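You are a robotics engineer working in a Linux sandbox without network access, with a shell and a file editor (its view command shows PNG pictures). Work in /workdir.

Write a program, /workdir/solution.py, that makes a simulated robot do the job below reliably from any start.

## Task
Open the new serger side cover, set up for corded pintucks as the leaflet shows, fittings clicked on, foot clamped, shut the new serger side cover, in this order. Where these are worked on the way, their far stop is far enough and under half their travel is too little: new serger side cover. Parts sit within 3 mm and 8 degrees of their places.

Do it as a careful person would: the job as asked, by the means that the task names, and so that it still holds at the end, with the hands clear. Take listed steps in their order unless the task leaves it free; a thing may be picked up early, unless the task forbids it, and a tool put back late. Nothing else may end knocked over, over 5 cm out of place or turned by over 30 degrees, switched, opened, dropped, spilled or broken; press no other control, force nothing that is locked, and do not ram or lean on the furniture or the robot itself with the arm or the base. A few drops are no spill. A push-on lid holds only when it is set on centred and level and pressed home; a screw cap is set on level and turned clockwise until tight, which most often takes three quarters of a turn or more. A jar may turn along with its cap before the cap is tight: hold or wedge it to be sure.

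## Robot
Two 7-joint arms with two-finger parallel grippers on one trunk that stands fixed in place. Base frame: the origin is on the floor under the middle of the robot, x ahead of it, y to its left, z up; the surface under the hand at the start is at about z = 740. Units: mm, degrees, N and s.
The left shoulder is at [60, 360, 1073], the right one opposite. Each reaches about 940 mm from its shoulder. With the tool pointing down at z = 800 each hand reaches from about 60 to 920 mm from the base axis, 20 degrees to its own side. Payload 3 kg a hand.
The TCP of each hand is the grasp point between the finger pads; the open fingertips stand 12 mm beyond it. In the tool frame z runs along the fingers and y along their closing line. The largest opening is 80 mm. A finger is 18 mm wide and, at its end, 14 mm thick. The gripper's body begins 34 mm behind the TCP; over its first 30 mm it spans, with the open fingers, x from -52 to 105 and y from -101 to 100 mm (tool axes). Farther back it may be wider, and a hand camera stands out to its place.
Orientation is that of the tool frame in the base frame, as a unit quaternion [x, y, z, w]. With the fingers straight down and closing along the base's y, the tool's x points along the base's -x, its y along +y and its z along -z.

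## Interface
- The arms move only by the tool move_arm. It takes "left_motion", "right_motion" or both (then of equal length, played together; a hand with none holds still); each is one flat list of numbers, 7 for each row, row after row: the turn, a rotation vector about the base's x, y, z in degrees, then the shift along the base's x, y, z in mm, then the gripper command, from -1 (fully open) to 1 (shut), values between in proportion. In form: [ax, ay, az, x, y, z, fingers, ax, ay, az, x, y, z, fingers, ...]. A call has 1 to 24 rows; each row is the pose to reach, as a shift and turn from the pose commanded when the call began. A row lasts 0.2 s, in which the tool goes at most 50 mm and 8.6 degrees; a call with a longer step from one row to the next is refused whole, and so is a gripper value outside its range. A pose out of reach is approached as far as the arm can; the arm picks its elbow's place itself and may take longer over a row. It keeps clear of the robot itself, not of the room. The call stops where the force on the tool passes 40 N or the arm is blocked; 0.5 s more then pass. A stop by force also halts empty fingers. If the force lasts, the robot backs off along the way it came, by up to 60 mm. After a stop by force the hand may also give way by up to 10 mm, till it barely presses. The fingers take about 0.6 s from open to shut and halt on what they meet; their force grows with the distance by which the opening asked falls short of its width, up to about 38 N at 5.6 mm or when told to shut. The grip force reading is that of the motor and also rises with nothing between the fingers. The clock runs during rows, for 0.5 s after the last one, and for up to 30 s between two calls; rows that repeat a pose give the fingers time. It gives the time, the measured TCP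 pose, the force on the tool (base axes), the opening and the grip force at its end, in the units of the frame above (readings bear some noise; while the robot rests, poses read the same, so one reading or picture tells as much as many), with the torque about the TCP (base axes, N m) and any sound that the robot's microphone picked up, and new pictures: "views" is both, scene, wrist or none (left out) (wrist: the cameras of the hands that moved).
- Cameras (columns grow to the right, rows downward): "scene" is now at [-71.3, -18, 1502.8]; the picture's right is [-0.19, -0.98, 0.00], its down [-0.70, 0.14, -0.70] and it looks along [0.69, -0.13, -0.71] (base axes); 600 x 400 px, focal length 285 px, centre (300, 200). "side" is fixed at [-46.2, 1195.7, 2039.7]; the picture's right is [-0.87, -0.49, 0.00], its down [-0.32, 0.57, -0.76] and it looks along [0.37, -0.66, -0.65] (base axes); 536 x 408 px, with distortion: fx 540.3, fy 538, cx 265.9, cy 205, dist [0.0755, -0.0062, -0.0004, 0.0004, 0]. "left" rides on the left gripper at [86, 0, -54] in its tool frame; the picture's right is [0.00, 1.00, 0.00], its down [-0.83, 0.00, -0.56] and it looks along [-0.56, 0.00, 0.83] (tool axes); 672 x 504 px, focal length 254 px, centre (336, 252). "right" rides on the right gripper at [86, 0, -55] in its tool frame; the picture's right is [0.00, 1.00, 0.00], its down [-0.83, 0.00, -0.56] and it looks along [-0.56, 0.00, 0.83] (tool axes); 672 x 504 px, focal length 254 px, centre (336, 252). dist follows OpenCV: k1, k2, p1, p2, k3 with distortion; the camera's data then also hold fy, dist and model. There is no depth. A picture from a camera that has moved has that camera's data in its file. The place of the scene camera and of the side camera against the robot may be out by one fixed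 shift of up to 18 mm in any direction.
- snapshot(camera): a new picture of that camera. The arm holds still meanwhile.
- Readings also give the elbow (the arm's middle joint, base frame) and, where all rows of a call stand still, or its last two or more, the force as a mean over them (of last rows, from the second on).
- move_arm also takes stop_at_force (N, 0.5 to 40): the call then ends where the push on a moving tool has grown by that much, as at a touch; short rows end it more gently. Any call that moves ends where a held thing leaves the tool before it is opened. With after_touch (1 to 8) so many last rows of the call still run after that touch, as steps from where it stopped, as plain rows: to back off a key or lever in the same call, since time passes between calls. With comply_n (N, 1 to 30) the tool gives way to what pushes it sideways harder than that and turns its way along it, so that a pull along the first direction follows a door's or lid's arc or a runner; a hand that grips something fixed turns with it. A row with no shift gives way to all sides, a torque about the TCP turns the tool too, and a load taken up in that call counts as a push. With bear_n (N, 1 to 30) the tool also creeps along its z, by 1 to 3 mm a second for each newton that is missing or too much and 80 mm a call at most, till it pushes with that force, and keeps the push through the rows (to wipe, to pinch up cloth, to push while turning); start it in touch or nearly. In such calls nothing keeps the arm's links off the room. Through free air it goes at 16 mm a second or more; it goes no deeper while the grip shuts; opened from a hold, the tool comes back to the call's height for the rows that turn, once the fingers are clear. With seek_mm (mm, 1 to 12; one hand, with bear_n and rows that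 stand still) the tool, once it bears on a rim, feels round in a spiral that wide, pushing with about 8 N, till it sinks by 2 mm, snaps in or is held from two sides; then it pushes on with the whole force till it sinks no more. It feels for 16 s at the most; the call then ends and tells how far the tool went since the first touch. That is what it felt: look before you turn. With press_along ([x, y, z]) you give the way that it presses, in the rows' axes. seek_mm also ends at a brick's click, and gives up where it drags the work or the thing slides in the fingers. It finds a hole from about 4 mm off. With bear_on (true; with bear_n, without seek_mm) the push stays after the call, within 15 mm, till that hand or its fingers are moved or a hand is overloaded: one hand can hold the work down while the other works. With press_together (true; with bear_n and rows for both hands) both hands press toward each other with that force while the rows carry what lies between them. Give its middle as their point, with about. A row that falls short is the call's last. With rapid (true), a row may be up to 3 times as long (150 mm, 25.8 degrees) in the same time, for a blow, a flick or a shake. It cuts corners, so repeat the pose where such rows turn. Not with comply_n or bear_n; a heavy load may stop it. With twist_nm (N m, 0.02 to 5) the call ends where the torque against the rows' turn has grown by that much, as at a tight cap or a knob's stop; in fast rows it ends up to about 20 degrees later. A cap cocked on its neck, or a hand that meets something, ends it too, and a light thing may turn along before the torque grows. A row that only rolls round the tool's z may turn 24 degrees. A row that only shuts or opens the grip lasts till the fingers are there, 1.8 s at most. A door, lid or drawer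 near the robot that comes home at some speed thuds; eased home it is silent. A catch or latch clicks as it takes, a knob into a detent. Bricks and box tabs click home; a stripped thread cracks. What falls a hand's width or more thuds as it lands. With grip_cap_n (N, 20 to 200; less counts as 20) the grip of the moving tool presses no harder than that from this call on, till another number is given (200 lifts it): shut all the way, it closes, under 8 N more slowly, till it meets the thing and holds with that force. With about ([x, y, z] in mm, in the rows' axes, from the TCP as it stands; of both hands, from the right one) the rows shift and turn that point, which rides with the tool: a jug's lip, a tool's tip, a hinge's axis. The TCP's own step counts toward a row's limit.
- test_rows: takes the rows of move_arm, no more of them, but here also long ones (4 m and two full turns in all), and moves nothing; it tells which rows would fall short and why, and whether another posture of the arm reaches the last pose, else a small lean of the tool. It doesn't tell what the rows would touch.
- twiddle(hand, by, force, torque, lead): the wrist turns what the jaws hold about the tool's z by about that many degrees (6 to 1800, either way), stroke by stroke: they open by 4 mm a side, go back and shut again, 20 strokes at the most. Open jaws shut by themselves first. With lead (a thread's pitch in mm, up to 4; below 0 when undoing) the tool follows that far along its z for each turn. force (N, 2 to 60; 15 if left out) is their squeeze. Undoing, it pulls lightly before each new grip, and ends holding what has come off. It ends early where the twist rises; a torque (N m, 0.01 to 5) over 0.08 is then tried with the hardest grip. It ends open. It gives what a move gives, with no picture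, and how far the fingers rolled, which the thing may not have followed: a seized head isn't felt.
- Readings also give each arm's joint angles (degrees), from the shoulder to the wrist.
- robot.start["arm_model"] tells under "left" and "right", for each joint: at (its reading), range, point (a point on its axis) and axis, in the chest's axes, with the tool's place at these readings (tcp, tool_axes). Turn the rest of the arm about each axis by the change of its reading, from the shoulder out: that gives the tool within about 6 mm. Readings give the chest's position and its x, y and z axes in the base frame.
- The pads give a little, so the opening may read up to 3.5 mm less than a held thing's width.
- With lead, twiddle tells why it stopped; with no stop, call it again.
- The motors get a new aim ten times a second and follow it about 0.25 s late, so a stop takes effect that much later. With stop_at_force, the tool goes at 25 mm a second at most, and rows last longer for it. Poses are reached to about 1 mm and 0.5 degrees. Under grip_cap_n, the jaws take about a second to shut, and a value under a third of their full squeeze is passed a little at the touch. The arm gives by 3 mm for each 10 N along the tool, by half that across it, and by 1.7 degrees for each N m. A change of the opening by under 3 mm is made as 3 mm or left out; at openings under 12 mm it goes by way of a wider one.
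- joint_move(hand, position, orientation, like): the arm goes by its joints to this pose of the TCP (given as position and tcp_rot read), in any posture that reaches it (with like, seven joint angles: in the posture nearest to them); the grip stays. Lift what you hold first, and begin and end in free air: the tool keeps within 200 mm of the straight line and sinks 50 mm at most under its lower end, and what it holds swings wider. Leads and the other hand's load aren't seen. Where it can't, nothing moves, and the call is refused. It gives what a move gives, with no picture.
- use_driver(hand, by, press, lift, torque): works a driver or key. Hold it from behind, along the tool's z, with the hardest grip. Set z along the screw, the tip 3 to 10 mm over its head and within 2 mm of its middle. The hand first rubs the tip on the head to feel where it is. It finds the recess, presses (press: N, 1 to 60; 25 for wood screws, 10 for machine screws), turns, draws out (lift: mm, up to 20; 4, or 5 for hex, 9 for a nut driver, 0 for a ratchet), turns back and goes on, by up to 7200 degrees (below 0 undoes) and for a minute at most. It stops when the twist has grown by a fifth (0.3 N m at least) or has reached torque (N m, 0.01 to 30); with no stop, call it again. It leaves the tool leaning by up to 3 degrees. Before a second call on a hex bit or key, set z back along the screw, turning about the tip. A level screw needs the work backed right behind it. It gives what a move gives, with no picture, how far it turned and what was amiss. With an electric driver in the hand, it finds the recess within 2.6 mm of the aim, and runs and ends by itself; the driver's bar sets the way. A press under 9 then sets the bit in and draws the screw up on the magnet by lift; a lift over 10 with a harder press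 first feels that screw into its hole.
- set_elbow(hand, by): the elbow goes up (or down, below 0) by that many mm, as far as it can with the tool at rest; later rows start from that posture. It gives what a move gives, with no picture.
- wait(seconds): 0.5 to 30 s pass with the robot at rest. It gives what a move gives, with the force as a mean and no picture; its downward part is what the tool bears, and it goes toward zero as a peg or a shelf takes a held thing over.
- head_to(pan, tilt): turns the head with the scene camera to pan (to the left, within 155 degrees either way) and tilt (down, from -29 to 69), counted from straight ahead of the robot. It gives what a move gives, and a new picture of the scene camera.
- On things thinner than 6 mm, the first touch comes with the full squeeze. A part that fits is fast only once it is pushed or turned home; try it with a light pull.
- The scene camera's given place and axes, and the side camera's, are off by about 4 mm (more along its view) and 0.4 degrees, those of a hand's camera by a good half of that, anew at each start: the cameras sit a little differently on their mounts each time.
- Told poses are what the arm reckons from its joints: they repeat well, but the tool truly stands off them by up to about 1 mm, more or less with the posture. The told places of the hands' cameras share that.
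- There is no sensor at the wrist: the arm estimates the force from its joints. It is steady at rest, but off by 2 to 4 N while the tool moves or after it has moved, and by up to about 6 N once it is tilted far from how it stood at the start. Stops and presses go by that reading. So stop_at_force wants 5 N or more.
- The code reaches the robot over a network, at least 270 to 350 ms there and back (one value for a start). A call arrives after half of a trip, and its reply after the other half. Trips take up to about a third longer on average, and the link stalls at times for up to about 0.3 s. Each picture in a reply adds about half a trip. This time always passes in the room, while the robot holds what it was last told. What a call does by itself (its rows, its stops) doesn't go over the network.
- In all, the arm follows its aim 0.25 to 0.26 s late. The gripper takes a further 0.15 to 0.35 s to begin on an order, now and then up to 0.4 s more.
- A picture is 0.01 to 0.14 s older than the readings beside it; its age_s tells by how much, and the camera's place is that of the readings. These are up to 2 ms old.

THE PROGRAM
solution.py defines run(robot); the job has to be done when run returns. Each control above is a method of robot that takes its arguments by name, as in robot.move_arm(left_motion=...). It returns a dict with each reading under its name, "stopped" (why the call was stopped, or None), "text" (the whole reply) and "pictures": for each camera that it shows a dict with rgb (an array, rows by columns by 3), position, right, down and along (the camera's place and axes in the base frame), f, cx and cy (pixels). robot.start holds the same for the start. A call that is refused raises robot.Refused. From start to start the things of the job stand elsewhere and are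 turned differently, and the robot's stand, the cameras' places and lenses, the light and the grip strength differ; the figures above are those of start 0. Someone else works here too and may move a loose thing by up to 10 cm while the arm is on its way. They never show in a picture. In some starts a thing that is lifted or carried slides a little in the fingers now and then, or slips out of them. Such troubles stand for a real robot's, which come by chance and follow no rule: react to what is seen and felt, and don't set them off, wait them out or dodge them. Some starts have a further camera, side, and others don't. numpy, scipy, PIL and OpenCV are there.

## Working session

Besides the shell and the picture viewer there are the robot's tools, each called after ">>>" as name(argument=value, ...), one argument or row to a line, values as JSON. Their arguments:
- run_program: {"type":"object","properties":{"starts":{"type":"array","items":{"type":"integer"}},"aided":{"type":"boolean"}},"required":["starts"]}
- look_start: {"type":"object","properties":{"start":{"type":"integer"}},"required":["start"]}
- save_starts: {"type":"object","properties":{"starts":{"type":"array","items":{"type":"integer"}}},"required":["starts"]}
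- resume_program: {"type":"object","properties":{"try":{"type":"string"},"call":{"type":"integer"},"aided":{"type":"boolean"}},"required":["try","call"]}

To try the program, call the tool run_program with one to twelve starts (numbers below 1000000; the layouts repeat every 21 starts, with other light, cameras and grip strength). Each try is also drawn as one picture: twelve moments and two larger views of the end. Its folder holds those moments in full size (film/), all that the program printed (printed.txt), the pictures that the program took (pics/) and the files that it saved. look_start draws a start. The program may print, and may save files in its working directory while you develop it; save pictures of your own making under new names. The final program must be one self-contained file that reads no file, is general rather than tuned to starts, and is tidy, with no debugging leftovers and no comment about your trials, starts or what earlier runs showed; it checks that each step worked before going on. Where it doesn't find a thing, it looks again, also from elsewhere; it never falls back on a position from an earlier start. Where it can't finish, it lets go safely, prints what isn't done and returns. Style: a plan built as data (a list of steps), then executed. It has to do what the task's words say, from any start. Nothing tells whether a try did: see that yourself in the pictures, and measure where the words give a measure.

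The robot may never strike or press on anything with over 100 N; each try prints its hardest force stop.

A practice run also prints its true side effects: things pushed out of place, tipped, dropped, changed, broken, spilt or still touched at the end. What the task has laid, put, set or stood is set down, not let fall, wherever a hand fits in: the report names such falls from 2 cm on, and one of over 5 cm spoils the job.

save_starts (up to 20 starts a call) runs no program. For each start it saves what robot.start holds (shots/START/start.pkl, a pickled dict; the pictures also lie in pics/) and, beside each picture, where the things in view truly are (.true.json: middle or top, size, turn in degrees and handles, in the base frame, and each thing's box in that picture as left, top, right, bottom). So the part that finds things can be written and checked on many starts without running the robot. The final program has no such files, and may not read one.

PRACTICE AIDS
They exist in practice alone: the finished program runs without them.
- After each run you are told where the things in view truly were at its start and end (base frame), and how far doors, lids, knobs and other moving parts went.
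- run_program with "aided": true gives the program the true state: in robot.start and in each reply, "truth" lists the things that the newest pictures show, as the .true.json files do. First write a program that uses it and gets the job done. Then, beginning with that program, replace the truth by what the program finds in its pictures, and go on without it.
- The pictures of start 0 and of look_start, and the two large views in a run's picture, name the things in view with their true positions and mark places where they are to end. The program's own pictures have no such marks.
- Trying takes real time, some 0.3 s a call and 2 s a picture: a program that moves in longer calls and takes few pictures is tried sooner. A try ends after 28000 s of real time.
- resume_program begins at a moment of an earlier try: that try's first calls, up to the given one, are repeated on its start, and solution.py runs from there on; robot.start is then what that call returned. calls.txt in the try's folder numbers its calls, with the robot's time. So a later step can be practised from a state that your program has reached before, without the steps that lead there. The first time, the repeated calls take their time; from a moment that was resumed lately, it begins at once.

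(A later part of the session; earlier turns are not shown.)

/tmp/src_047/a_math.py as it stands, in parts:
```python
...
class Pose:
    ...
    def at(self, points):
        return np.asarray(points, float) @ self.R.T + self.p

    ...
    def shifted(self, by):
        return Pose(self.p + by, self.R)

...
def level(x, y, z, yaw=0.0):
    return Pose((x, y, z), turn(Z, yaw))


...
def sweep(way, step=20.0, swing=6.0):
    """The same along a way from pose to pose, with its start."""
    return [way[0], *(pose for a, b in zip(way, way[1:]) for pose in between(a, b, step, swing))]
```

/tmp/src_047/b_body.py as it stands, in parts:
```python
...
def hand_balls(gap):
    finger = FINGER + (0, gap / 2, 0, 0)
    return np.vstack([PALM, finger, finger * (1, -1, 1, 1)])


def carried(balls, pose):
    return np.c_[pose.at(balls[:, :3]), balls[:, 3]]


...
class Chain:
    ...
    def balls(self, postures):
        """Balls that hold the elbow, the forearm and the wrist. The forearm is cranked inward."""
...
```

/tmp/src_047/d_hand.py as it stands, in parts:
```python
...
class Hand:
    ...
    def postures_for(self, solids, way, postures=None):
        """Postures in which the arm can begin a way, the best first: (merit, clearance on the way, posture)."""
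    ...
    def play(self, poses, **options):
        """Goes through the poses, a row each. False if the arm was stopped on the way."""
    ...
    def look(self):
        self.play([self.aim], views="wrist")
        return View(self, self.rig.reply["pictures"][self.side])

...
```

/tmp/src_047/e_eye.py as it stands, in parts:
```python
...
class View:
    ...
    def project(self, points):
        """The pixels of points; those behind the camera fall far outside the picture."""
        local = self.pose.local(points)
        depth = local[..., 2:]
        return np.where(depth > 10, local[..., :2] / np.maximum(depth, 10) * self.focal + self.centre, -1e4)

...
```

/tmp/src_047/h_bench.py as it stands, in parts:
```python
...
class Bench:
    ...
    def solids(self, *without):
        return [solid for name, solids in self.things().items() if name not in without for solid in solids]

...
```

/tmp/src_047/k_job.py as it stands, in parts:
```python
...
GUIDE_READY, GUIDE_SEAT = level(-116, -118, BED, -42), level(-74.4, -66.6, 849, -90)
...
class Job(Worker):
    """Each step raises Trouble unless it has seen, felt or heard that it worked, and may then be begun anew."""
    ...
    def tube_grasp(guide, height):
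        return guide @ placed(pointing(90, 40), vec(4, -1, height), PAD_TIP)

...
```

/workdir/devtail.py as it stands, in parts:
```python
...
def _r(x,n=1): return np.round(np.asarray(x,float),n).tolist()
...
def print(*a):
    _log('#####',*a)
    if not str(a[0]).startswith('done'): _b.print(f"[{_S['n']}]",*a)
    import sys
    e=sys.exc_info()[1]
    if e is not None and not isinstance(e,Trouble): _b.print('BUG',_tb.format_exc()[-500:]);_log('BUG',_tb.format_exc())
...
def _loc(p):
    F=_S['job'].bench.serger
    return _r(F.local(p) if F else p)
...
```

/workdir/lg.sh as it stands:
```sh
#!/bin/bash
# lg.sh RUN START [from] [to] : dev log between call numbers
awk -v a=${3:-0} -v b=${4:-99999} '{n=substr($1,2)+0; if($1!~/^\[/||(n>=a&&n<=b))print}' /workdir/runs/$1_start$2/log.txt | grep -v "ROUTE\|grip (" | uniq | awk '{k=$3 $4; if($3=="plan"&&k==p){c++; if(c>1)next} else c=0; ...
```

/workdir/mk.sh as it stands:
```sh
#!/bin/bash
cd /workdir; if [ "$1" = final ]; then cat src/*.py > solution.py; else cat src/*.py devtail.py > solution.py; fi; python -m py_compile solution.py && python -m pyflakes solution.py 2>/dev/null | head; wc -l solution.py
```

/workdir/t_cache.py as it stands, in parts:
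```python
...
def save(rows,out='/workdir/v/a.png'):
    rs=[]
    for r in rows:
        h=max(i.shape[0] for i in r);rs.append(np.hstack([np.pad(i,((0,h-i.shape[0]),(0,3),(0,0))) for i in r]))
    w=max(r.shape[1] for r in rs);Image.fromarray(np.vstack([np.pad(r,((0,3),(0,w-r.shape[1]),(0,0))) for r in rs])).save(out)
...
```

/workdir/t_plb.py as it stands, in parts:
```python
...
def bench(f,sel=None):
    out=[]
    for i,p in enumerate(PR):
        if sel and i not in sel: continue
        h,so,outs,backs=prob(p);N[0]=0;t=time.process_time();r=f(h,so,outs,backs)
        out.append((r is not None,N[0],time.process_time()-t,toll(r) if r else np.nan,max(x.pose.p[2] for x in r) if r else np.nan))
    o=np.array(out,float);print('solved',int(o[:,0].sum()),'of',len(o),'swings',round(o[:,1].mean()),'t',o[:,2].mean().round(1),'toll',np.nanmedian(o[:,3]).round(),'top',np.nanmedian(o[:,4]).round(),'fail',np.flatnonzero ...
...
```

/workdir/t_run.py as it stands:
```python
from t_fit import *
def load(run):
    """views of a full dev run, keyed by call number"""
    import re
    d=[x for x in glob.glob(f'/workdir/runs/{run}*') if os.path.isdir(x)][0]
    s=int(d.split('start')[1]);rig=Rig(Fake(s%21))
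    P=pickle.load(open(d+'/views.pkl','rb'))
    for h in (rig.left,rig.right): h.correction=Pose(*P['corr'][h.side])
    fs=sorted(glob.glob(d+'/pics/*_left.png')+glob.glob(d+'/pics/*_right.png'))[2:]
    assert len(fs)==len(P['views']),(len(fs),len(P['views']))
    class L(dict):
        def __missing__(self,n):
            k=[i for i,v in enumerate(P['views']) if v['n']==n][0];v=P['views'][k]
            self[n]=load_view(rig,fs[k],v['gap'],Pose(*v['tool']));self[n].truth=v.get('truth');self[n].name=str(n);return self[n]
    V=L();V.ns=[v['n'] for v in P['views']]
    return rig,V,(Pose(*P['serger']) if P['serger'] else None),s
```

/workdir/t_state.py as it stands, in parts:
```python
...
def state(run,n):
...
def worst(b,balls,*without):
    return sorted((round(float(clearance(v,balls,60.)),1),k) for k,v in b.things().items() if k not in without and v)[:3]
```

View /workdir/v/a.png

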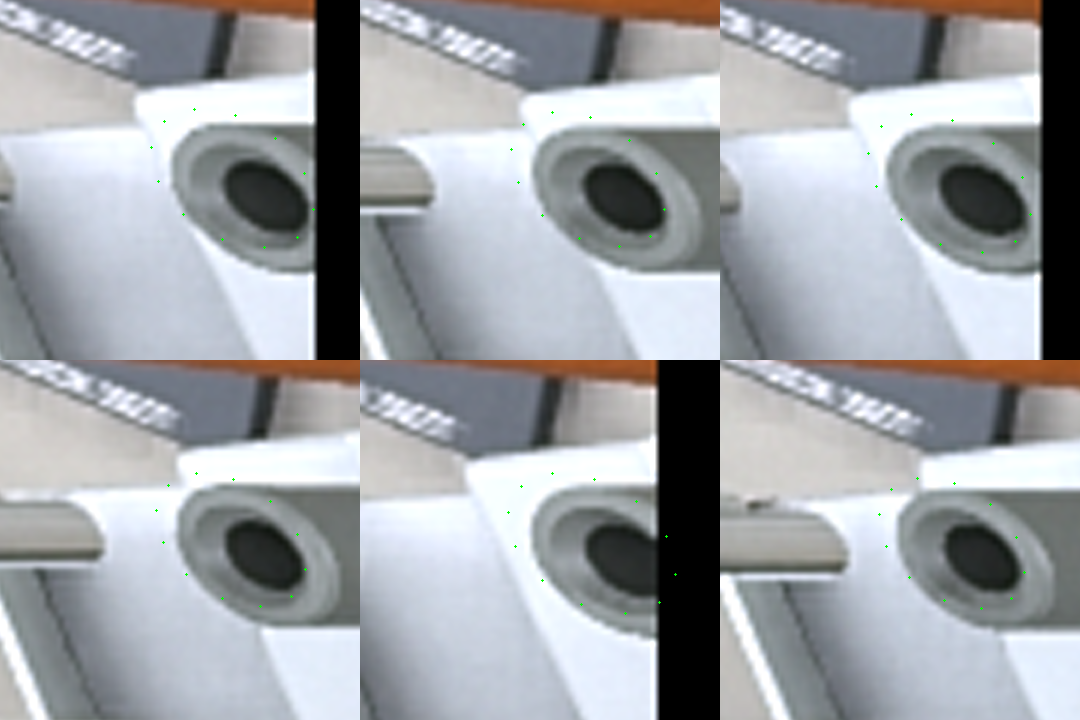

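View /workdir/v/b.png

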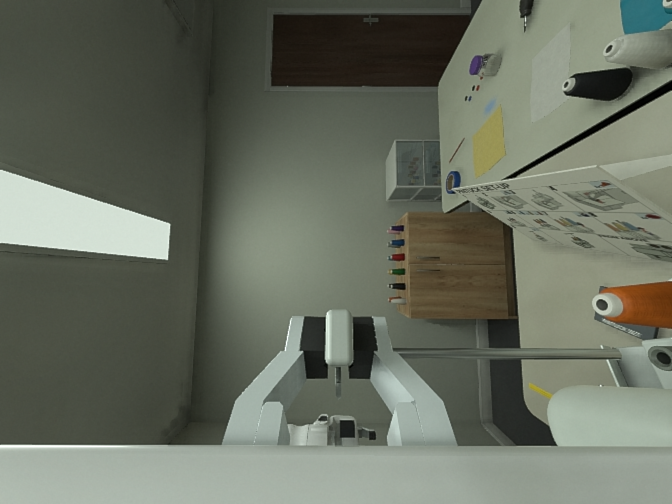

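```bash
cd /workdir && N=60 ./lg.sh 047 48 180 335 | grep -v "look \|plan .*None 0.0s"
```

```text
[183 t394]   plate [0.6, -0.1, 0.2] yaw -0.2 lean 0
[183 t394]   at plate foot [-29.6, -70.5, 854.8] -87.1
[183 t394] ##### done: try the foot with a light pull
[185 t396]   plate [0.7, -0.1, 0.1] yaw -0.2 lean 0
[185 t396]   at plate guide [-115.6, -119.1, 854.9] -40.9
[195 t416]   call move_arm right [-113.5, -122.4, 875.6] F [-1.4, 1.2, 2.9] gap 13.7 [] stopped in row 9 (right hand): the force 
[195 t416]   touch short 3.6 [-113.5, -122.4, 875.6]
[197 t419]   HOLD guide 9.7
[198 t421]   call move_arm right [-112.5, -119.9, 877.0] F [0.8, 0.5, 0.5] gap 9.7 [] stopped in row 4 (right hand): the force on the tool passed its limit at 40 N (the readings ar
[198 t421] ##### trouble: click the guide into its pocket: the right hand was stopped: stopped in row 4 (right hand): the force on the tool passed its limit at 40 N (the readings a
[203 t431]   carried 83 top 906
[204 t432]   carried 2 top 779
[207 t438]   call move_arm right [-266.3, -414.1, 754.8] F [-0.1, -2.5, 0.7] gap 9.7 [] stopped in row 10 (right hand): the forc 
[207 t438]   touch short 4.7 [-266.3, -414.1, 754.8]
[207 t438]   set_down height 0.7
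[210 t443]   measure follow_up guide True [-282.6, -425.3, 745.1] yaw -45.2 lean 90 by [3.2, 0.7, -0.9] [0.79]
[217 t456]   candidates guide 2 ['[-283.4, -425.5, 745.7] yaw -45.8 lean 95'] 8s
[217 t456]   find guide True [-283.4, -425.5, 745.7] yaw -45.8 lean 95 7.7s
[217 t456]   move guide right tilt -15 80 az 64 60 room 12 9 [0.0, 0.0, 45.0] bed [-102.0, -156.0, 855.0] yaw -50.1 lean 0 offset 0.0 [0.0, 0.0, 0.0] 0s
[223 t475]   measure approach guide True [-282.6, -424.9, 745.2] yaw -45.2 lean 96 by [0.5, 0.9, -0.4] [0.95]
[223 t475]   measure approach guide True [-282.1, -424.6, 744.2] yaw -45.0 lean 97 by [0.3, 0.4, -1.0] [1.0, 0.97]
[226 t481]   call move_arm right [-280.6, -423.4, 755.2] F [-1.6, 1.1, 1.2] gap 41.0 [] stopped in row 11 (right hand): the forc 
[226 t481]   touch short 1.5 [-280.6, -423.4, 755.2]
[227 t483]   HOLD guide 29.5
[232 t494]   carried 83 top 920
[235 t499]   call move_arm right [-110.0, -163.4, 866.1] F [-0.6, -0.8, 2.3] gap 29.5 [] stopped in row 10 (right hand): the forc 
[235 t499]   touch short 4.9 [-110.0, -163.4, 866.1]
[235 t499]   set_down height 0.9
[238 t504]   measure follow_up guide False [-102.0, -156.0, 855.0] yaw -50.1 lean 0 by [0.0, 0.0, 0.0] [0.14]
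[246 t518]   measure spot guide True [-102.1, -158.1, 855.0] yaw -47.7 lean 0 by [0.6, -2.0, 0.0] [0.49, 0.85]
[246 t518]   move guide left tilt 60 60 az -28 -22 room 7 12 [0.0, 0.0, 12.0] bed [-116.0, -118.0, 855.0] yaw -42.0 lean 0 offset 0.0 [0.0, 0.0, 0.0] 0s
[257 t540]   measure approach guide True [-98.5, -163.3, 855.0] yaw -47.8 lean 0 by [5.2, -3.7, 0.0] [0.94]
[257 t540]   measure approach guide True [-98.5, -163.3, 855.0] yaw -47.9 lean 0 by [-0.0, -0.0, 0.0] [0.97]
[257 t540] ##### trouble: click the guide into its pocket: the guide has moved
[269 t566]   measure spot guide True [-102.0, -157.9, 855.0] yaw -47.5 lean 0 by [-5.2, 3.9, 0.0] [0.7, 0.87]
[269 t566]   move guide left tilt 60 60 az -27 -22 room 7 12 [0.0, 0.0, 12.0] bed [-116.0, -118.0, 855.0] yaw -42.0 lean 0 offset 0.0 [0.0, 0.0, 0.0] 0s
[280 t588]   measure approach guide True [-98.4, -163.5, 855.0] yaw -48.1 lean 0 by [5.3, -4.0, 0.0] [0.97]
[280 t588]   measure approach guide True [-98.4, -163.5, 855.0] yaw -48.2 lean 0 by [0.0, -0.0, 0.0] [0.97]
[280 t588] ##### trouble: click the guide into its pocket: the guide has moved
```

```bash
cd /workdir && N=200 ./lg.sh 047 49 68 394 | grep -v "look \|plan .*None 0.0s\|measure search" | head -70
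```

```text
[74 t166]   measure spot guide True [139.5, 231.7, 756.0] yaw -109.4 lean 0 by [-0.0, -0.5, 0.0] [0.98, 1.0]
[74 t166]   move guide left tilt 30 30 az -90 -22 room 12 11 [0.0, 0.0, 45.0] bed [-116.0, -118.0, 855.0] yaw -42.0 lean 0 offset 0.0 [0.0, 0.0, 0.0] 0s
[79 t174]   measure approach guide True [139.7, 231.0, 756.0] yaw -109.2 lean 0 by [0.5, -0.7, 0.0] [1.0]
[79 t174]   measure approach guide True [139.8, 230.9, 756.0] yaw -109.1 lean 0 by [0.1, 0.0, 0.0] [0.96, 1.0]
[82 t180]   touch short 0.2 [139.3, 229.0, 773.6]
[83 t182]   HOLD guide 9.0
[86 t190]   REFUSED what was gripped has slipped out of the fingers [447.0, 97.0, 1029.0] [23.0, -15.0, 14.0, 144.0, -12.0, 43.0, -9.0] [445.0, 94.0, 1031.0] [24.0, -15.0, 13.0, 14
[86 t190] ##### trouble: lay the guide ready on the bed: what was gripped has slipped out of the fingers
[115 t242]   candidates guide 11 ['[-58.9, 66.5, 747.8] yaw 155.2 lean 90', '[130.8, -397.6, 746.9] yaw 28.3 lean 91'] 33s
[130 t304]   candidates guide 2 ['[-58.9, 65.4, 747.0] yaw 157.4 lean 95'] 9s
[130 t304]   find guide True [-58.9, 65.4, 747.0] yaw 157.4 lean 95 8.6s
[146 t342]   candidates guide 2 ['[-58.7, 65.7, 746.9] yaw 156.7 lean 96'] 12s
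[146 t342]   find guide True [-58.7, 65.7, 746.9] yaw 156.7 lean 96 11.8s
[146 t342]   move guide left tilt 26 -60 az -93 -120 room 11 9 [0.0, 0.0, 45.0] bed [-102.0, -156.0, 855.0] yaw 130.2 lean 0 offset 0.8 [10.0, -0.0, 0.0] 0s
[150 t361]   measure approach guide True [-59.6, 58.3, 742.3] yaw 161.7 lean 95 by [1.7, -7.3, -4.6] [0.81]
[150 t361]   measure approach guide True [-60.0, 57.1, 741.4] yaw 162.1 lean 94 by [0.0, -1.2, -0.9] [0.84]
[150 t361] ##### trouble: lay the guide ready on the bed: the guide has moved
[159 t377]   candidates guide 2 ['[-58.2, 64.6, 747.0] yaw 158.3 lean 95'] 13s
[159 t377]   find guide True [-58.2, 64.6, 747.0] yaw 158.3 lean 95 12.8s
[159 t377]   move guide left tilt 26 -60 az -92 -120 room 11 9 [0.0, 0.0, 45.0] bed [-102.0, -156.0, 855.0] yaw 130.2 lean 0 offset 0.8 [10.0, -0.0, 0.0] 0s
[164 t398]   measure approach guide True [-59.4, 59.9, 743.9] yaw 158.9 lean 96 by [0.5, -4.8, -3.1] [0.77]
[164 t398]   measure approach guide True [-59.7, 58.8, 743.0] yaw 159.4 lean 95 by [0.1, -1.2, -0.9] [0.79]
[164 t398] ##### trouble: lay the guide ready on the bed: the guide has moved
[172 t414]   candidates guide 2 ['[-58.5, 63.9, 747.1] yaw 158.7 lean 94'] 14s
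[172 t414]   find guide True [-58.5, 63.9, 747.1] yaw 158.7 lean 94 14.1s
[172 t414]   move guide left tilt 24 -60 az -92 -120 room 12 9 [0.0, 0.0, 45.0] bed [-102.0, -156.0, 855.0] yaw 130.2 lean 0 offset 0.8 [10.0, -0.0, 0.0] 0s
[179 t441]   measure approach guide True [-59.5, 61.2, 745.4] yaw 160.7 lean 96 by [-0.1, -2.9, -1.6] [0.76]
[179 t441]   measure approach guide True [-58.6, 63.9, 747.1] yaw 162.4 lean 99 by [0.0, 2.8, 1.6] [0.71, 0.71]
[179 t441] ##### trouble: lay the guide ready on the bed: the guide has moved
[192 t468]   candidates guide 2 ['[-59.0, 65.8, 746.8] yaw 156.4 lean 94'] 13s
[192 t468]   find guide True [-59.0, 65.8, 746.8] yaw 156.4 lean 94 13.2s
[192 t468]   move guide left tilt -34 50 az 86 -15 room 6 9 [0.0, 0.0, 45.0] bed [-102.0, -156.0, 855.0] yaw 55.2 lean 0 offset 0.8 [10.0, -0.0, -0.0] 0s
[197 t492]   measure approach guide True [-58.1, 65.9, 746.0] yaw 157.3 lean 96 by [0.8, 0.4, -0.8] [0.85]
[197 t492]   measure approach guide True [-58.0, 66.0, 745.6] yaw 157.1 lean 97 by [0.0, 0.1, -0.4] [0.89]
[200 t498]   touch short 2.0 [-56.3, 69.6, 755.7]
[201 t499]   HOLD guide 29.4
[208 t514]   carried 93 top 1020
[211 t519]   call move_arm left [-110.8, -149.9, 870.3] F [-1.3, -0.6, -0.2] gap 29.4 [] stopped in row 10 (left hand): the force 
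[211 t519]   touch short 4.6 [-110.8, -149.9, 870.3]
[211 t519]   set_down height 0.6
[214 t524]   measure follow_up guide False [-102.0, -156.0, 855.0] yaw 55.2 lean 0 by [0.0, 0.0, 0.0] [0.12]
[225 t548]   measure spot guide False [-102.0, -156.0, 855.0] yaw 55.2 lean 0 by [0.0, 0.0, 0.0] [0.01, 0.0]
[225 t548]   candidates guide 2 ['[-110.3, -147.2, 860.9] yaw 48.3 lean 97'] 11s
[225 t548]   find guide True [-110.3, -147.2, 860.9] yaw 48.3 lean 97 10.6s
[225 t548]   move guide right tilt 57 -30 az -22 60 room 12 9 [0.0, 0.0, 12.0] table [-300.0, -460.0, 740.0] yaw 130.2 lean 0 offset 0.8 [-10.0, 0.0, 0.0] 0s
[226 t561]   plan right [-112.9, -144.9, 1019.3] az -22 tilt 57 (102, np.int64(101)) 6.6s [33.0, -4.0, 3.0, 151.0, 66.0, 11.0, -82.0]
[234 t582]   measure approach guide True [-110.4, -147.6, 860.9] yaw 50.3 lean 96 by [0.0, -0.4, 0.1] [1.0]
[234 t582]   measure approach guide True [-110.4, -147.6, 860.9] yaw 50.2 lean 96 by [-0.0, 0.0, -0.0] [0.99]
[236 t586]   touch short 0.3 [-113.0, -145.4, 869.6]
[237 t588]   HOLD guide 29.4
[242 t599]   carried 83 top 991
[245 t604]   call move_arm right [-292.4, -453.6, 754.9] F [-0.8, 0.8, 0.2] gap 29.4 [] stopped in row 10 (right hand): the forc 
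[245 t604]   touch short 4.4 [-292.4, -453.6, 754.9]
[245 t604]   set_down height 0.4
[248 t609]   measure follow_up guide False [-300.0, -460.0, 740.0] yaw 130.2 lean 0 by [0.0, 0.0, 0.0] [0.0]
[255 t623]   measure spot guide False [-300.0, -460.0, 740.0] yaw 130.2 lean 0 by [0.0, 0.0, 0.0] [0.0, 0.0]
[255 t623]   candidates guide 2 ['[-290.9, -449.0, 747.9] yaw 119.8 lean 93'] 7s
[255 t623]   find guide True [-290.9, -449.0, 747.9] yaw 119.8 lean 93 6.7s
[255 t623]   move guide right tilt -4 90 az 50 30 room 12 9 [0.0, 0.0, 45.0] bed [-102.0, -156.0, 855.0] yaw 100.2 lean 0 offset 0.0 [0.0, 0.0, 0.0] 0s
[262 t643]   measure approach guide True [-290.0, -448.5, 745.6] yaw 119.8 lean 95 by [0.7, 0.8, -2.3] [0.89]
[262 t643]   measure approach guide True [-289.7, -448.3, 745.2] yaw 120.2 lean 97 by [0.2, 0.2, -0.4] [1.0, 1.0]
[264 t648]   touch short 2.6 [-288.0, -448.1, 753.2]
[265 t649]   HOLD guide 29.4
[266 t651]   plan right [-107.5, -157.1, 888.5] az 30 tilt 90 None 5.9s [-11.0, 9.0, -5.0, 161.0, -20.0, 14.0, -47.0]
[266 t651] ##### trouble: lay the guide ready on the bed: the right hand finds no way
[270 t666]   carried 91 top 918
[271 t667]   carried 2 top 889
[273 t672]   call move_arm right [-109.5, -159.8, 864.3] F [-4.4, -0.5, 2.2] gap 29.4 [] stopped in row 10 (right hand): the forc 
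[273 t672]   touch short 4.6 [-109.5, -159.8, 864.3]
[273 t672]   set_down height 0.6
```

```bash
cd /workdir && grep -H "passed its limit" runs/04[5-7]*/log.txt | grep " call " | sed 's/runs\///; s/\/log.txt//; s/stopped in //; s/the force on the tool passed its limit//; s/(the readings.*//' | cut -c1-200; sed -n '196,199p' runs/047_start48/calls.txt | cut -c1-250; ./lg.sh 047 44 270 284;  ./lg.sh 047 44 428 431
```

```text
045_start40:[305 t654]   call move_arm right [-113.7, -122.4, 877.3] F [1.1, 0.0, -1.9] gap 9.7 [] row 1 (right hand):  at 40 N 
047_start42:[190 t407]   call move_arm right [-114.6, -121.3, 876.9] F [-2.2, -1.1, 1.2] gap 9.4 [] row 1 (right hand):  at 40 N 
047_start48:[198 t421]   call move_arm right [-112.5, -119.9, 877.0] F [0.8, 0.5, 0.5] gap 9.7 [] row 4 (right hand):  at 40 N 
047_start49:[312 t761]   call move_arm right [-102.2, -158.5, 872.3] F [-1.3, 0.5, 2.3] gap 9.0 [] row 1 (right hand):  at 40 N 
196 417.8 s move_arm
197 419.4 s move_arm
198 421.0 s move_arm
199 423.7 s move_arm
[271 t629]   look right [-79.3, -412.8, 828.7] az 65 tilt -10 gap 39.4
[271 t629]   measure approach holder 3 True [-79.3, -413.5, 740.0] yaw 44.9 lean 0 by [0.3, -0.7, 0.0] [0.94]
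[271 t629]   measure approach holder 3 True [-79.3, -413.4, 740.0] yaw 44.9 lean 0 by [-0.1, 0.1, 0.0] [0.98, 0.95]
[274 t636]   touch short 0.3 [-79.0, -413.4, 773.5]
[275 t637]   HOLD holder 3 27.3
[280 t650]   carried 76 top 1079
[281 t651]   look right [146.9, -335.1, 1053.6] az 200 tilt -10 gap 27.3
[283 t655]   call move_arm right [148.4, -334.9, 1049.1] F [-0.3, -1.0, -0.7] gap 27.3 [] stopped in row 2 (right hand): the force 
[283 t655] ##### trouble: put a cone holder on the right pin: the right hand was stopped: stopped in row 2 (right hand): the force on the tool passed its limit at 50 N (the reading
[429 t978]   touch short 0.9 [-242.1, -289.9, 756.8]
[430 t980]   HOLD cap 19.5
[431 t984]   REFUSED what was gripped has slipped out of the fingers [440.0, -235.0, 916.0] [18.0, -11.0, 0.0, 160.0, 15.0, 24.0, -50.0] 0.0 0.0
[431 t984] ##### trouble: click the cap on over the reel: what was gripped has slipped out of the fingers
```

```bash
cd /workdir && W=260 ./lg.sh 047 42 186 200; W=260 ./lg.sh 045 40 300 312;  W=260 ./lg.sh 047 49 300 320; W=300 ./lg.sh 047 44 283 283; ls runs/047_start48/ | head -20; ls runs/047_start48/film | head -20
```

```text
[188 t405]   call move_arm right [-114.6, -120.5, 875.5] F [-1.2, -0.2, 3.1] gap 13.7 [] stopped in row 8 (right hand): the force 
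[188 t405]   touch short 3.7 [-114.6, -120.5, 875.5]
[190 t407]   call move_arm right [-114.6, -121.3, 876.9] F [-2.2, -1.1, 1.2] gap 9.4 [] stopped in row 1 (right hand): the force on the tool passed its limit at 40 N (the readings are from after the stop); the commanded pose is now the measured one 
[190 t407]   HOLD guide 9.4
[194 t414]   call move_arm right [-75.2, -70.3, 875.7] F [-0.7, -0.4, 0.9] gap 9.4 [] stopped in row 3 (right hand): the force 
[195 t416]   call move_arm right [-74.7, -70.1, 875.8] F [-1.4, -1.8, 1.0] gap 9.4 [] stopped in row 3 (right hand): the force 
[195 t416]   touch short 8.9 [-74.7, -70.1, 875.8]
[195 t416]   set_down height 5.9
[198 t420]   call move_arm right [-75.3, -69.5, 874.0] F [-0.9, -0.4, 0.6] gap 9.4 [] stopped in row 3 (right hand): the force 
[199 t421]   call move_arm right [-75.5, -69.5, 872.3] F [-0.9, -0.8, 2.3] gap 9.4 [] stopped in row 4 (right hand): the force 
[200 t423]   call move_arm right [-75.5, -69.5, 872.3] F [-0.8, -0.7, 2.1] gap 9.4 [] stopped in row 4 (right hand): the force 
[200 t423]   touch short 5.5 [-75.5, -69.5, 872.3]
[200 t423]   set_down height 2.4
[303 t651]   call move_arm right [-113.8, -121.9, 875.4] F [1.4, -0.6, -1.5] gap 14.0 [] stopped in row 9 (right hand): the force 
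[303 t651]   touch short 3.5 [-113.8, -121.9, 875.4]
[305 t654]   call move_arm right [-113.7, -122.4, 877.3] F [1.1, 0.0, -1.9] gap 9.7 [] stopped in row 1 (right hand): the force on the tool passed its limit at 40 N (the readings are from after the stop); the commanded pose is now the measured one 
[305 t654]   HOLD guide 9.7
[306 t657]   JOINTS right 11 [102.0, -41.0, -108.0, 157.0, -141.0, -2.0, 59.0] -> [111.0, -41.0, -87.0, 164.0, -129.0, 44.0, 112.0] model [110.0, -59.0, -91.0, 167.0, -131.0, 58.0, 100.0]
[309 t661]   call move_arm right [-75.3, -70.6, 871.9] F [0.3, 0.1, 0.0] gap 9.6 [] stopped in row 5 (right hand): the force 
[309 t661]   touch short 5.0 [-75.3, -70.6, 871.9]
[309 t661]   set_down height 2.0
[311 t665]   JOINTS right 4 [113.0, -47.0, -90.0, 164.0, -130.0, 49.0, 109.0] -> [106.0, -36.0, -80.0, 164.0, -125.0, 39.0, 113.0] model [108.0, -47.0, -84.0, 166.0, -126.0, 48.0, 106.0]
[306 t750]   look right [-102.8, -159.5, 1019.8] az -7 tilt 30 gap 49.9
[308 t753]   look right [-102.6, -159.8, 925.0] az -7 tilt 30 gap 49.9
[308 t753]   measure approach guide True [-100.7, -160.7, 855.0] yaw 115.1 lean 0 by [0.5, -0.4, 0.0] [0.91]
[308 t753]   measure approach guide True [-101.2, -160.5, 855.0] yaw 114.6 lean 0 by [-0.5, 0.1, 0.0] [0.86, 0.88]
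[311 t759]   touch short 0.6 [-102.2, -159.4, 870.2]
[312 t761]   call move_arm right [-102.2, -158.5, 872.3] F [-1.3, 0.5, 2.3] gap 9.0 [] stopped in row 1 (right hand): the force on the tool passed its limit at 40 N (the readings are from after the stop); the commanded pose is now the measured one 
[312 t761]   HOLD guide 9.0
[316 t768]   REFUSED what was gripped has slipped out of the fingers [483.0, -174.0, 914.0] [25.0, -1.0, 0.0, 149.0, -57.0, 26.0, 45.0] [483.0, -173.0, 914.0] [21.0, -1.0, 4.0, 149.0, -57.0, 26.0, 44.0]
[316 t768] ##### trouble: lay the guide ready on the bed: what was gripped has slipped out of the fingers
[283 t655]   call move_arm right [148.4, -334.9, 1049.1] F [-0.3, -1.0, -0.7] gap 27.3 [] stopped in row 2 (right hand): the force 
[283 t655] ##### trouble: put a cone holder on the right pin: the right hand was stopped: stopped in row 2 (right hand): the force on the tool passed its limit at 50 N (the readings are from after the stop); the commanded pose is now the measured one
calls.txt
film
film.png
log.txt
pics
printed.txt
solution.py
state_0.b64
state_101.b64
state_114.b64
state_145.b64
state_156.b64
state_183.b64
state_198.b64
state_257.b64
state_280.b64
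state_30.b64
state_304.b64
state_372.b64
state_398.b64
00_0s.png
01_39s.png
02_101s.png
03_150s.png
04_211s.png
05_296s.png
06_455s.png
07_630s.png
08_823s.png
09_965s.png
10_1138s.png
11_1324s.png
```

```bash
cd /workdir && cat rs.sh; ls exp; cat > exp/g1.py <<'E'
def run(robot):
    j=Job(robot);h=j.right;F=j.bench.serger;h.opening=0;h.aim=h.pose
    _b.print(_r(h.joints,0),_loc(h.pose.p),h.gap,h.force)
    guide=F@level(-115.6,-119.1,854.9,-40.9);seat=j.bench.plate@GUIDE_SEAT
    goal=j.tube_grasp(seat,6.6+0.4).shifted(10*Z);h.look()
    P=sweep([h.aim,h.aim.shifted(4*Z),goal],3,3)[1:]
    for k,p in enumerate(P[:14]):
        ok=h.play([p]);_b.print(k,ok,_loc(h.pose.p),_r(h.pose.p-p.p),_r(h.force),h.gap,_r(h.joints,0),(h.rig.halt or '')[:80])
        if k in(1,4): h.look()
        if not ok: break
    h.look()
E
./rs.sh 047_start48 198 exp/g1.py
```

```text
#!/bin/bash
# rs.sh RUN_startS N [exp.py] : solution.py that resumes the program's state at call N
cd /workdir; (cat src/*.py devtail.py; echo "_RESUME=_pickle.loads(_z.decompress(_b64.b64decode('$(cat runs/$1/state_$2.b64)')))"; [ -n "$3" ] && cat $3) > solution.py; python -m py_compile solution.py && python -m pyflakes solution.py 2>/dev/null | head -5; wc -c solution.py
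b1.py
dA.py
dB.py
drop.py
drop2.py
e10.py
e11.py
e12.py
e13.py
e14.py
e15.py
e16.py
e17.py
e18.py
e19.py
e5.py
e6.py
e7.py
e8.py
e9.py
foot.py
g1.py
j1.py
lib.py
state033.py
142401 solution.py
```

>>> resume_program(
  try="047_start48",
  call=197,
  aided=true,
)

```text
start 48: the program ran to its end; ended at 440 s after 18 calls; force stops 0; side effects: tuck guide is still touched; picture: runs/048_start48/film.png
truly, at the start (base frame, mm): new serger side cover middle [479.0, -69.0, 809.0], turned to -0.0 degrees (shut 0.0, open 55.0); corded tuck foot middle [497.0, 116.0, 764.0], turned -94.0 degrees; cone holder middle [528.0, -418.0, 762.0], turned -112.0 degrees; serger cone middle [670.0, -543.0, 796.0], turned -94.0 degrees; cone holder middle [588.0, -512.0, 762.0], turned -108.0 degrees; serger cone middle [795.0, -599.0, 796.0], turned -98.0 degrees; cone holder middle [594.0, -627.0, 762.0], turned -73.0 degrees; serger cone middle [693.0, -384.0, 796.0], turned -57.0 degrees; cord reel middle [530.0, -296.0, 758.0], turned -109.0 degrees; pintuck guide middle [497.0, 64.0, 763.0], turned -94.0 degrees; reel cap middle [609.0, -435.0, 746.0], turned -91.0 degrees; thread bar middle [850.0, -486.0, 840.0], turned 165.0 degrees; new serger speed slider middle [526.0, -150.0, 959.0], slid to 0.0 (shut 0.0, open 20.0); new serger presser foot lever middle [491.0, -2.0, 912.0], turned to 0.0 degrees (shut 0.0, open 50.0); new serger presser bar middle [550.0, -93.0, 898.0], slid to 0.0 (shut 0.0, open 7.0); new serger needle bar middle [515.0, -106.0, 891.0], slid to -0.0 (shut 0.0, open 14.0)
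truly, at the end (base frame, mm): new serger side cover middle [461.0, -21.0, 806.0], turned to 55.0 degrees (shut 0.0, open 55.0); corded tuck foot middle [514.0, -107.0, 859.0], turned -67.0 degrees; cone holder middle [528.0, -418.0, 762.0], turned -112.0 degrees; serger cone middle [670.0, -543.0, 796.0], turned -94.0 degrees; cone holder middle [588.0, -512.0, 762.0], turned -108.0 degrees; serger cone middle [795.0, -599.0, 796.0], turned -98.0 degrees; cone holder middle [594.0, -627.0, 762.0], turned -73.0 degrees; serger cone middle [693.0, -384.0, 796.0], turned -57.0 degrees; cord reel middle [530.0, -296.0, 758.0], turned -109.0 degrees; pintuck guide middle [461.0, -147.0, 866.0], turned -48.0 degrees; reel cap middle [609.0, -435.0, 746.0], turned -91.0 degrees; thread bar middle [850.0, -486.0, 840.0], turned 165.0 degrees; new serger needle bar middle [515.0, -106.0, 891.0], slid to -0.0 (shut 0.0, open 14.0); new serger seam width dial middle [475.0, -188.0, 823.0], turned to 0.0 degrees (shut 0.0, open 180.0); new serger looper cover middle [482.0, -158.0, 810.0], turned to -0.0 degrees (shut 0.0, open 80.0); new serger speed slider middle [526.0, -150.0, 959.0], slid to 0.0 (shut 0.0, open 20.0)
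truly, parts that move: new serger side cover turns from 0 (shut) to 55 (open) degrees: -0 at the start, -0 to 55 on the way, 55 at the end; new serger speed slider slides from 0 (shut) to 20 (open) mm: 0 at the start, 0 to 0 on the way, 0 at the end; new serger presser foot lever turns from 0 (shut) to 50 (open) degrees: 0 at the start, 0 to 50 on the way, 50 at the end; new serger presser bar slides from 0 (shut) to 7 (open) mm: 0 at the start, 0 to 6.6 on the way, 6.5 at the end; new serger needle bar slides from 0 (shut) to 14 (open) mm: -0 at the start, -0 to -0 on the way, -0 at the end; new serger hem selector slides from 0 (shut) to 14 (open) mm: -0 at the start, -0 to -0 on the way, -0 at the end; new serger stitch length dial turns from 0 (shut) to 180 (open) degrees: 90 at the start, 90 to 90 on the way, 90 at the end; new serger threading door turns from 0 (shut) to 85 (open) degrees: -0 at the start, -0 to -0 on the way, -0 at the end
[-50.0, 30.0, 46.0, 144.0, -106.0, -18.0, 29.0] [-112.9, -123.3, 876.9] 9.7 [-1.7  1.   4.4]
0 True [-112.8, -123.4, 878.0] [0.2, -0.1, -0.9] [-2.0, 1.6, 1.7] 9.7 [-49.0, 30.0, 45.0, 144.0, -106.0, -19.0, 30.0] 
1 True [-112.9, -123.0, 879.8] [-0.1, 0.3, -1.1] [-1.6, 1.0, 1.0] 9.7 [-49.0, 29.0, 45.0, 144.0, -106.0, -19.0, 31.0] 
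2 True [-111.1, -119.9, 880.2] [-0.2, 1.0, -0.7] [-1.2, 0.6, -0.1] 9.7 [-56.0, 32.0, 52.0, 146.0, -104.0, -14.0, 28.0] 
3 True [-109.6, -117.6, 880.0] [-0.3, 0.8, -0.9] [-0.7, 2.3, 1.1] 9.7 [-67.0, 42.0, 62.0, 148.0, -103.0, -3.0, 24.0] 
4 True [-107.7, -116.3, 880.2] [0.2, -0.2, -0.7] [-0.1, 0.3, 2.1] 9.7 [-70.0, 46.0, 65.0, 148.0, -108.0, 2.0, 29.0] 
5 True [-105.7, -113.3, 879.6] [0.3, 0.6, -1.3] [-1.9, 0.8, 0.2] 9.7 [-71.0, 50.0, 68.0, 148.0, -112.0, 7.0, 34.0] 
6 True [-104.8, -111.5, 880.0] [-0.2, -0.3, -0.9] [0.2, 1.6, 0.6] 9.7 [-73.0, 52.0, 70.0, 149.0, -116.0, 10.0, 38.0] 
7 True [-103.3, -109.1, 879.5] [-0.4, -0.4, -1.4] [-1.9, -0.1, 1.8] 9.7 [-73.0, 55.0, 71.0, 149.0, -118.0, 14.0, 42.0] 
8 True [-101.5, -106.6, 880.3] [-0.3, -0.3, -0.6] [-1.7, -0.2, 2.6] 9.7 [-74.0, 56.0, 72.0, 149.0, -121.0, 17.0, 46.0] 
9 True [-99.7, -104.3, 880.5] [-0.2, -0.3, -0.5] [-2.0, -1.2, 0.5] 9.7 [-74.0, 58.0, 73.0, 150.0, -122.0, 19.0, 49.0] 
10 True [-98.1, -101.8, 879.9] [-0.3, -0.2, -1.1] [-2.3, 0.3, 1.6] 9.7 [-74.0, 59.0, 74.0, 150.0, -124.0, 22.0, 52.0] 
11 True [-96.3, -99.2, 880.2] [-0.2, -0.1, -0.8] [-0.5, 0.5, 1.1] 9.7 [-74.0, 60.0, 75.0, 150.0, -125.0, 25.0, 55.0] 
12 True [-94.6, -97.2, 880.0] [-0.1, -0.4, -1.0] [-0.4, -0.3, 0.3] 9.7 [-74.0, 61.0, 76.0, 151.0, -127.0, 28.0, 58.0] 
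13 True [-92.5, -94.8, 880.9] [0.2, -0.2, -0.1] [-0.6, 0.7, 1.5] 9.7 [-74.0, 62.0, 76.0, 151.0, -128.0, 30.0, 61.0]
```

```bash
cd /workdir && export OMP_NUM_THREADS=1 && ./mk.sh
./lg.sh 047 44 262 270 | grep move; ./lg.sh 047 44 284 300 | head; cat > t_tmp.py <<'E'
from t_state import *
rig,V,F,s=load('047_start54')
ims=[]
for n in (121,145,148,155):
    v=V[n];c=v.project(F.at((-40,-70,858))).round().astype(int);h=60;S=4
    M=np.array([[S,0,-(c[0]-h)*S],[0,S,-(c[1]-h)*S]],float)
    ims.append(cv2.warpAffine(np.uint8(np.clip(v.raw/v.white*220,0,255)),M,(2*h*S,2*h*S),flags=cv2.INTER_CUBIC)[::-1,::-1])
Image.fromarray(np.vstack([np.hstack(ims[:2]),np.hstack(ims[2:])])).save('v/a.png')
rig,V,F,s=load('047_start44');j=state('047_start44',283);h=j.right
T=V[281].tool
for dz in (0,-5): print(worst(j.bench,carried(hand_balls(27),T.shifted(dz*Z))))
for m,r,q in h.postures_for(j.bench.solids(),[T,T.shifted(-70*Z)])[:40:8]: print(round(m,2),round(r),q.round(),worst(j.bench,h.chain.balls(q)))
print(h.chain.low,h.chain.high)
E
python t_tmp.py
```

```text
2516 solution.py
[264 t612]   move holder 3 right tilt -10 -10 az 65 200 room 12 7 [0.0, 0.0, 160.0] pin 2 [147.7, -335.0, 949.0] yaw -180.0 lean 0 offset 0.0 [0.0, 0.0, 0.0] 4s
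[288 t666]   carried 70 top 1059
[289 t667]   carried 2 top 799
[290 t668]   look right [-219.7, -620.4, 798.5] az 59 tilt -10 gap 27.3
[293 t674]   call move_arm right [-219.1, -620.5, 773.7] F [0.9, -0.8, 0.4] gap 27.3 [] stopped in row 10 (right hand): the forc 
[293 t674]   touch short 4.2 [-219.1, -620.5, 773.7]
[293 t674]   set_down height 0.1
[296 t679]   look right [-219.7, -619.8, 828.2] az 60 tilt -10 gap 39.4
[296 t679]   measure follow_up holder 3 True [-220.6, -620.1, 740.0] yaw 39.9 lean 0 by [-0.5, -0.3, 0.0] [1.0]
[296 t679]   move holder 3 right tilt -10 -10 az 55 200 room 12 7 [0.0, 0.0, 160.0] pin 2 [147.7, -335.0, 949.0] yaw -180.0 lean 0 offset 0.0 [0.0, 0.0, 0.0] 3s
[299 t686]   look right [-220.4, -619.4, 923.5] az 55 tilt -10 gap 39.4
[(7.2, 'mast'), (33.4, 'pin 2'), (56.8, 'pin 1')]
[(7.2, 'mast'), (28.9, 'pin 2'), (54.1, 'pin 1')]
0.75 20 [   1.   46.   26.   59.  -20.   69. -176.] [(60.0, 'bar'), (60.0, 'bed'), (60.0, 'blue cone')]
0.74 17 [   7.   44.   16.   59.  -11.   68. -179.] [(60.0, 'bar'), (60.0, 'bed'), (60.0, 'blue cone')]
0.74 23 [  -4.   48.   34.   58.  -26.   71. -174.] [(60.0, 'bar'), (60.0, 'bed'), (60.0, 'blue cone')]
0.7 12 [  15.   43.    1.   59.   -0.   68. -184.] [(60.0, 'bar'), (60.0, 'bed'), (60.0, 'blue cone')]
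0.63 11 [  18.   43.   -3.   59.    3.   68. -185.] [(60.0, 'bar'), (60.0, 'bed'), (60.0, 'blue cone')]
[-164.  -99. -164.    6. -164.  -33. -209.] [164.  99. 164. 171. 164. 179. 119.]
```

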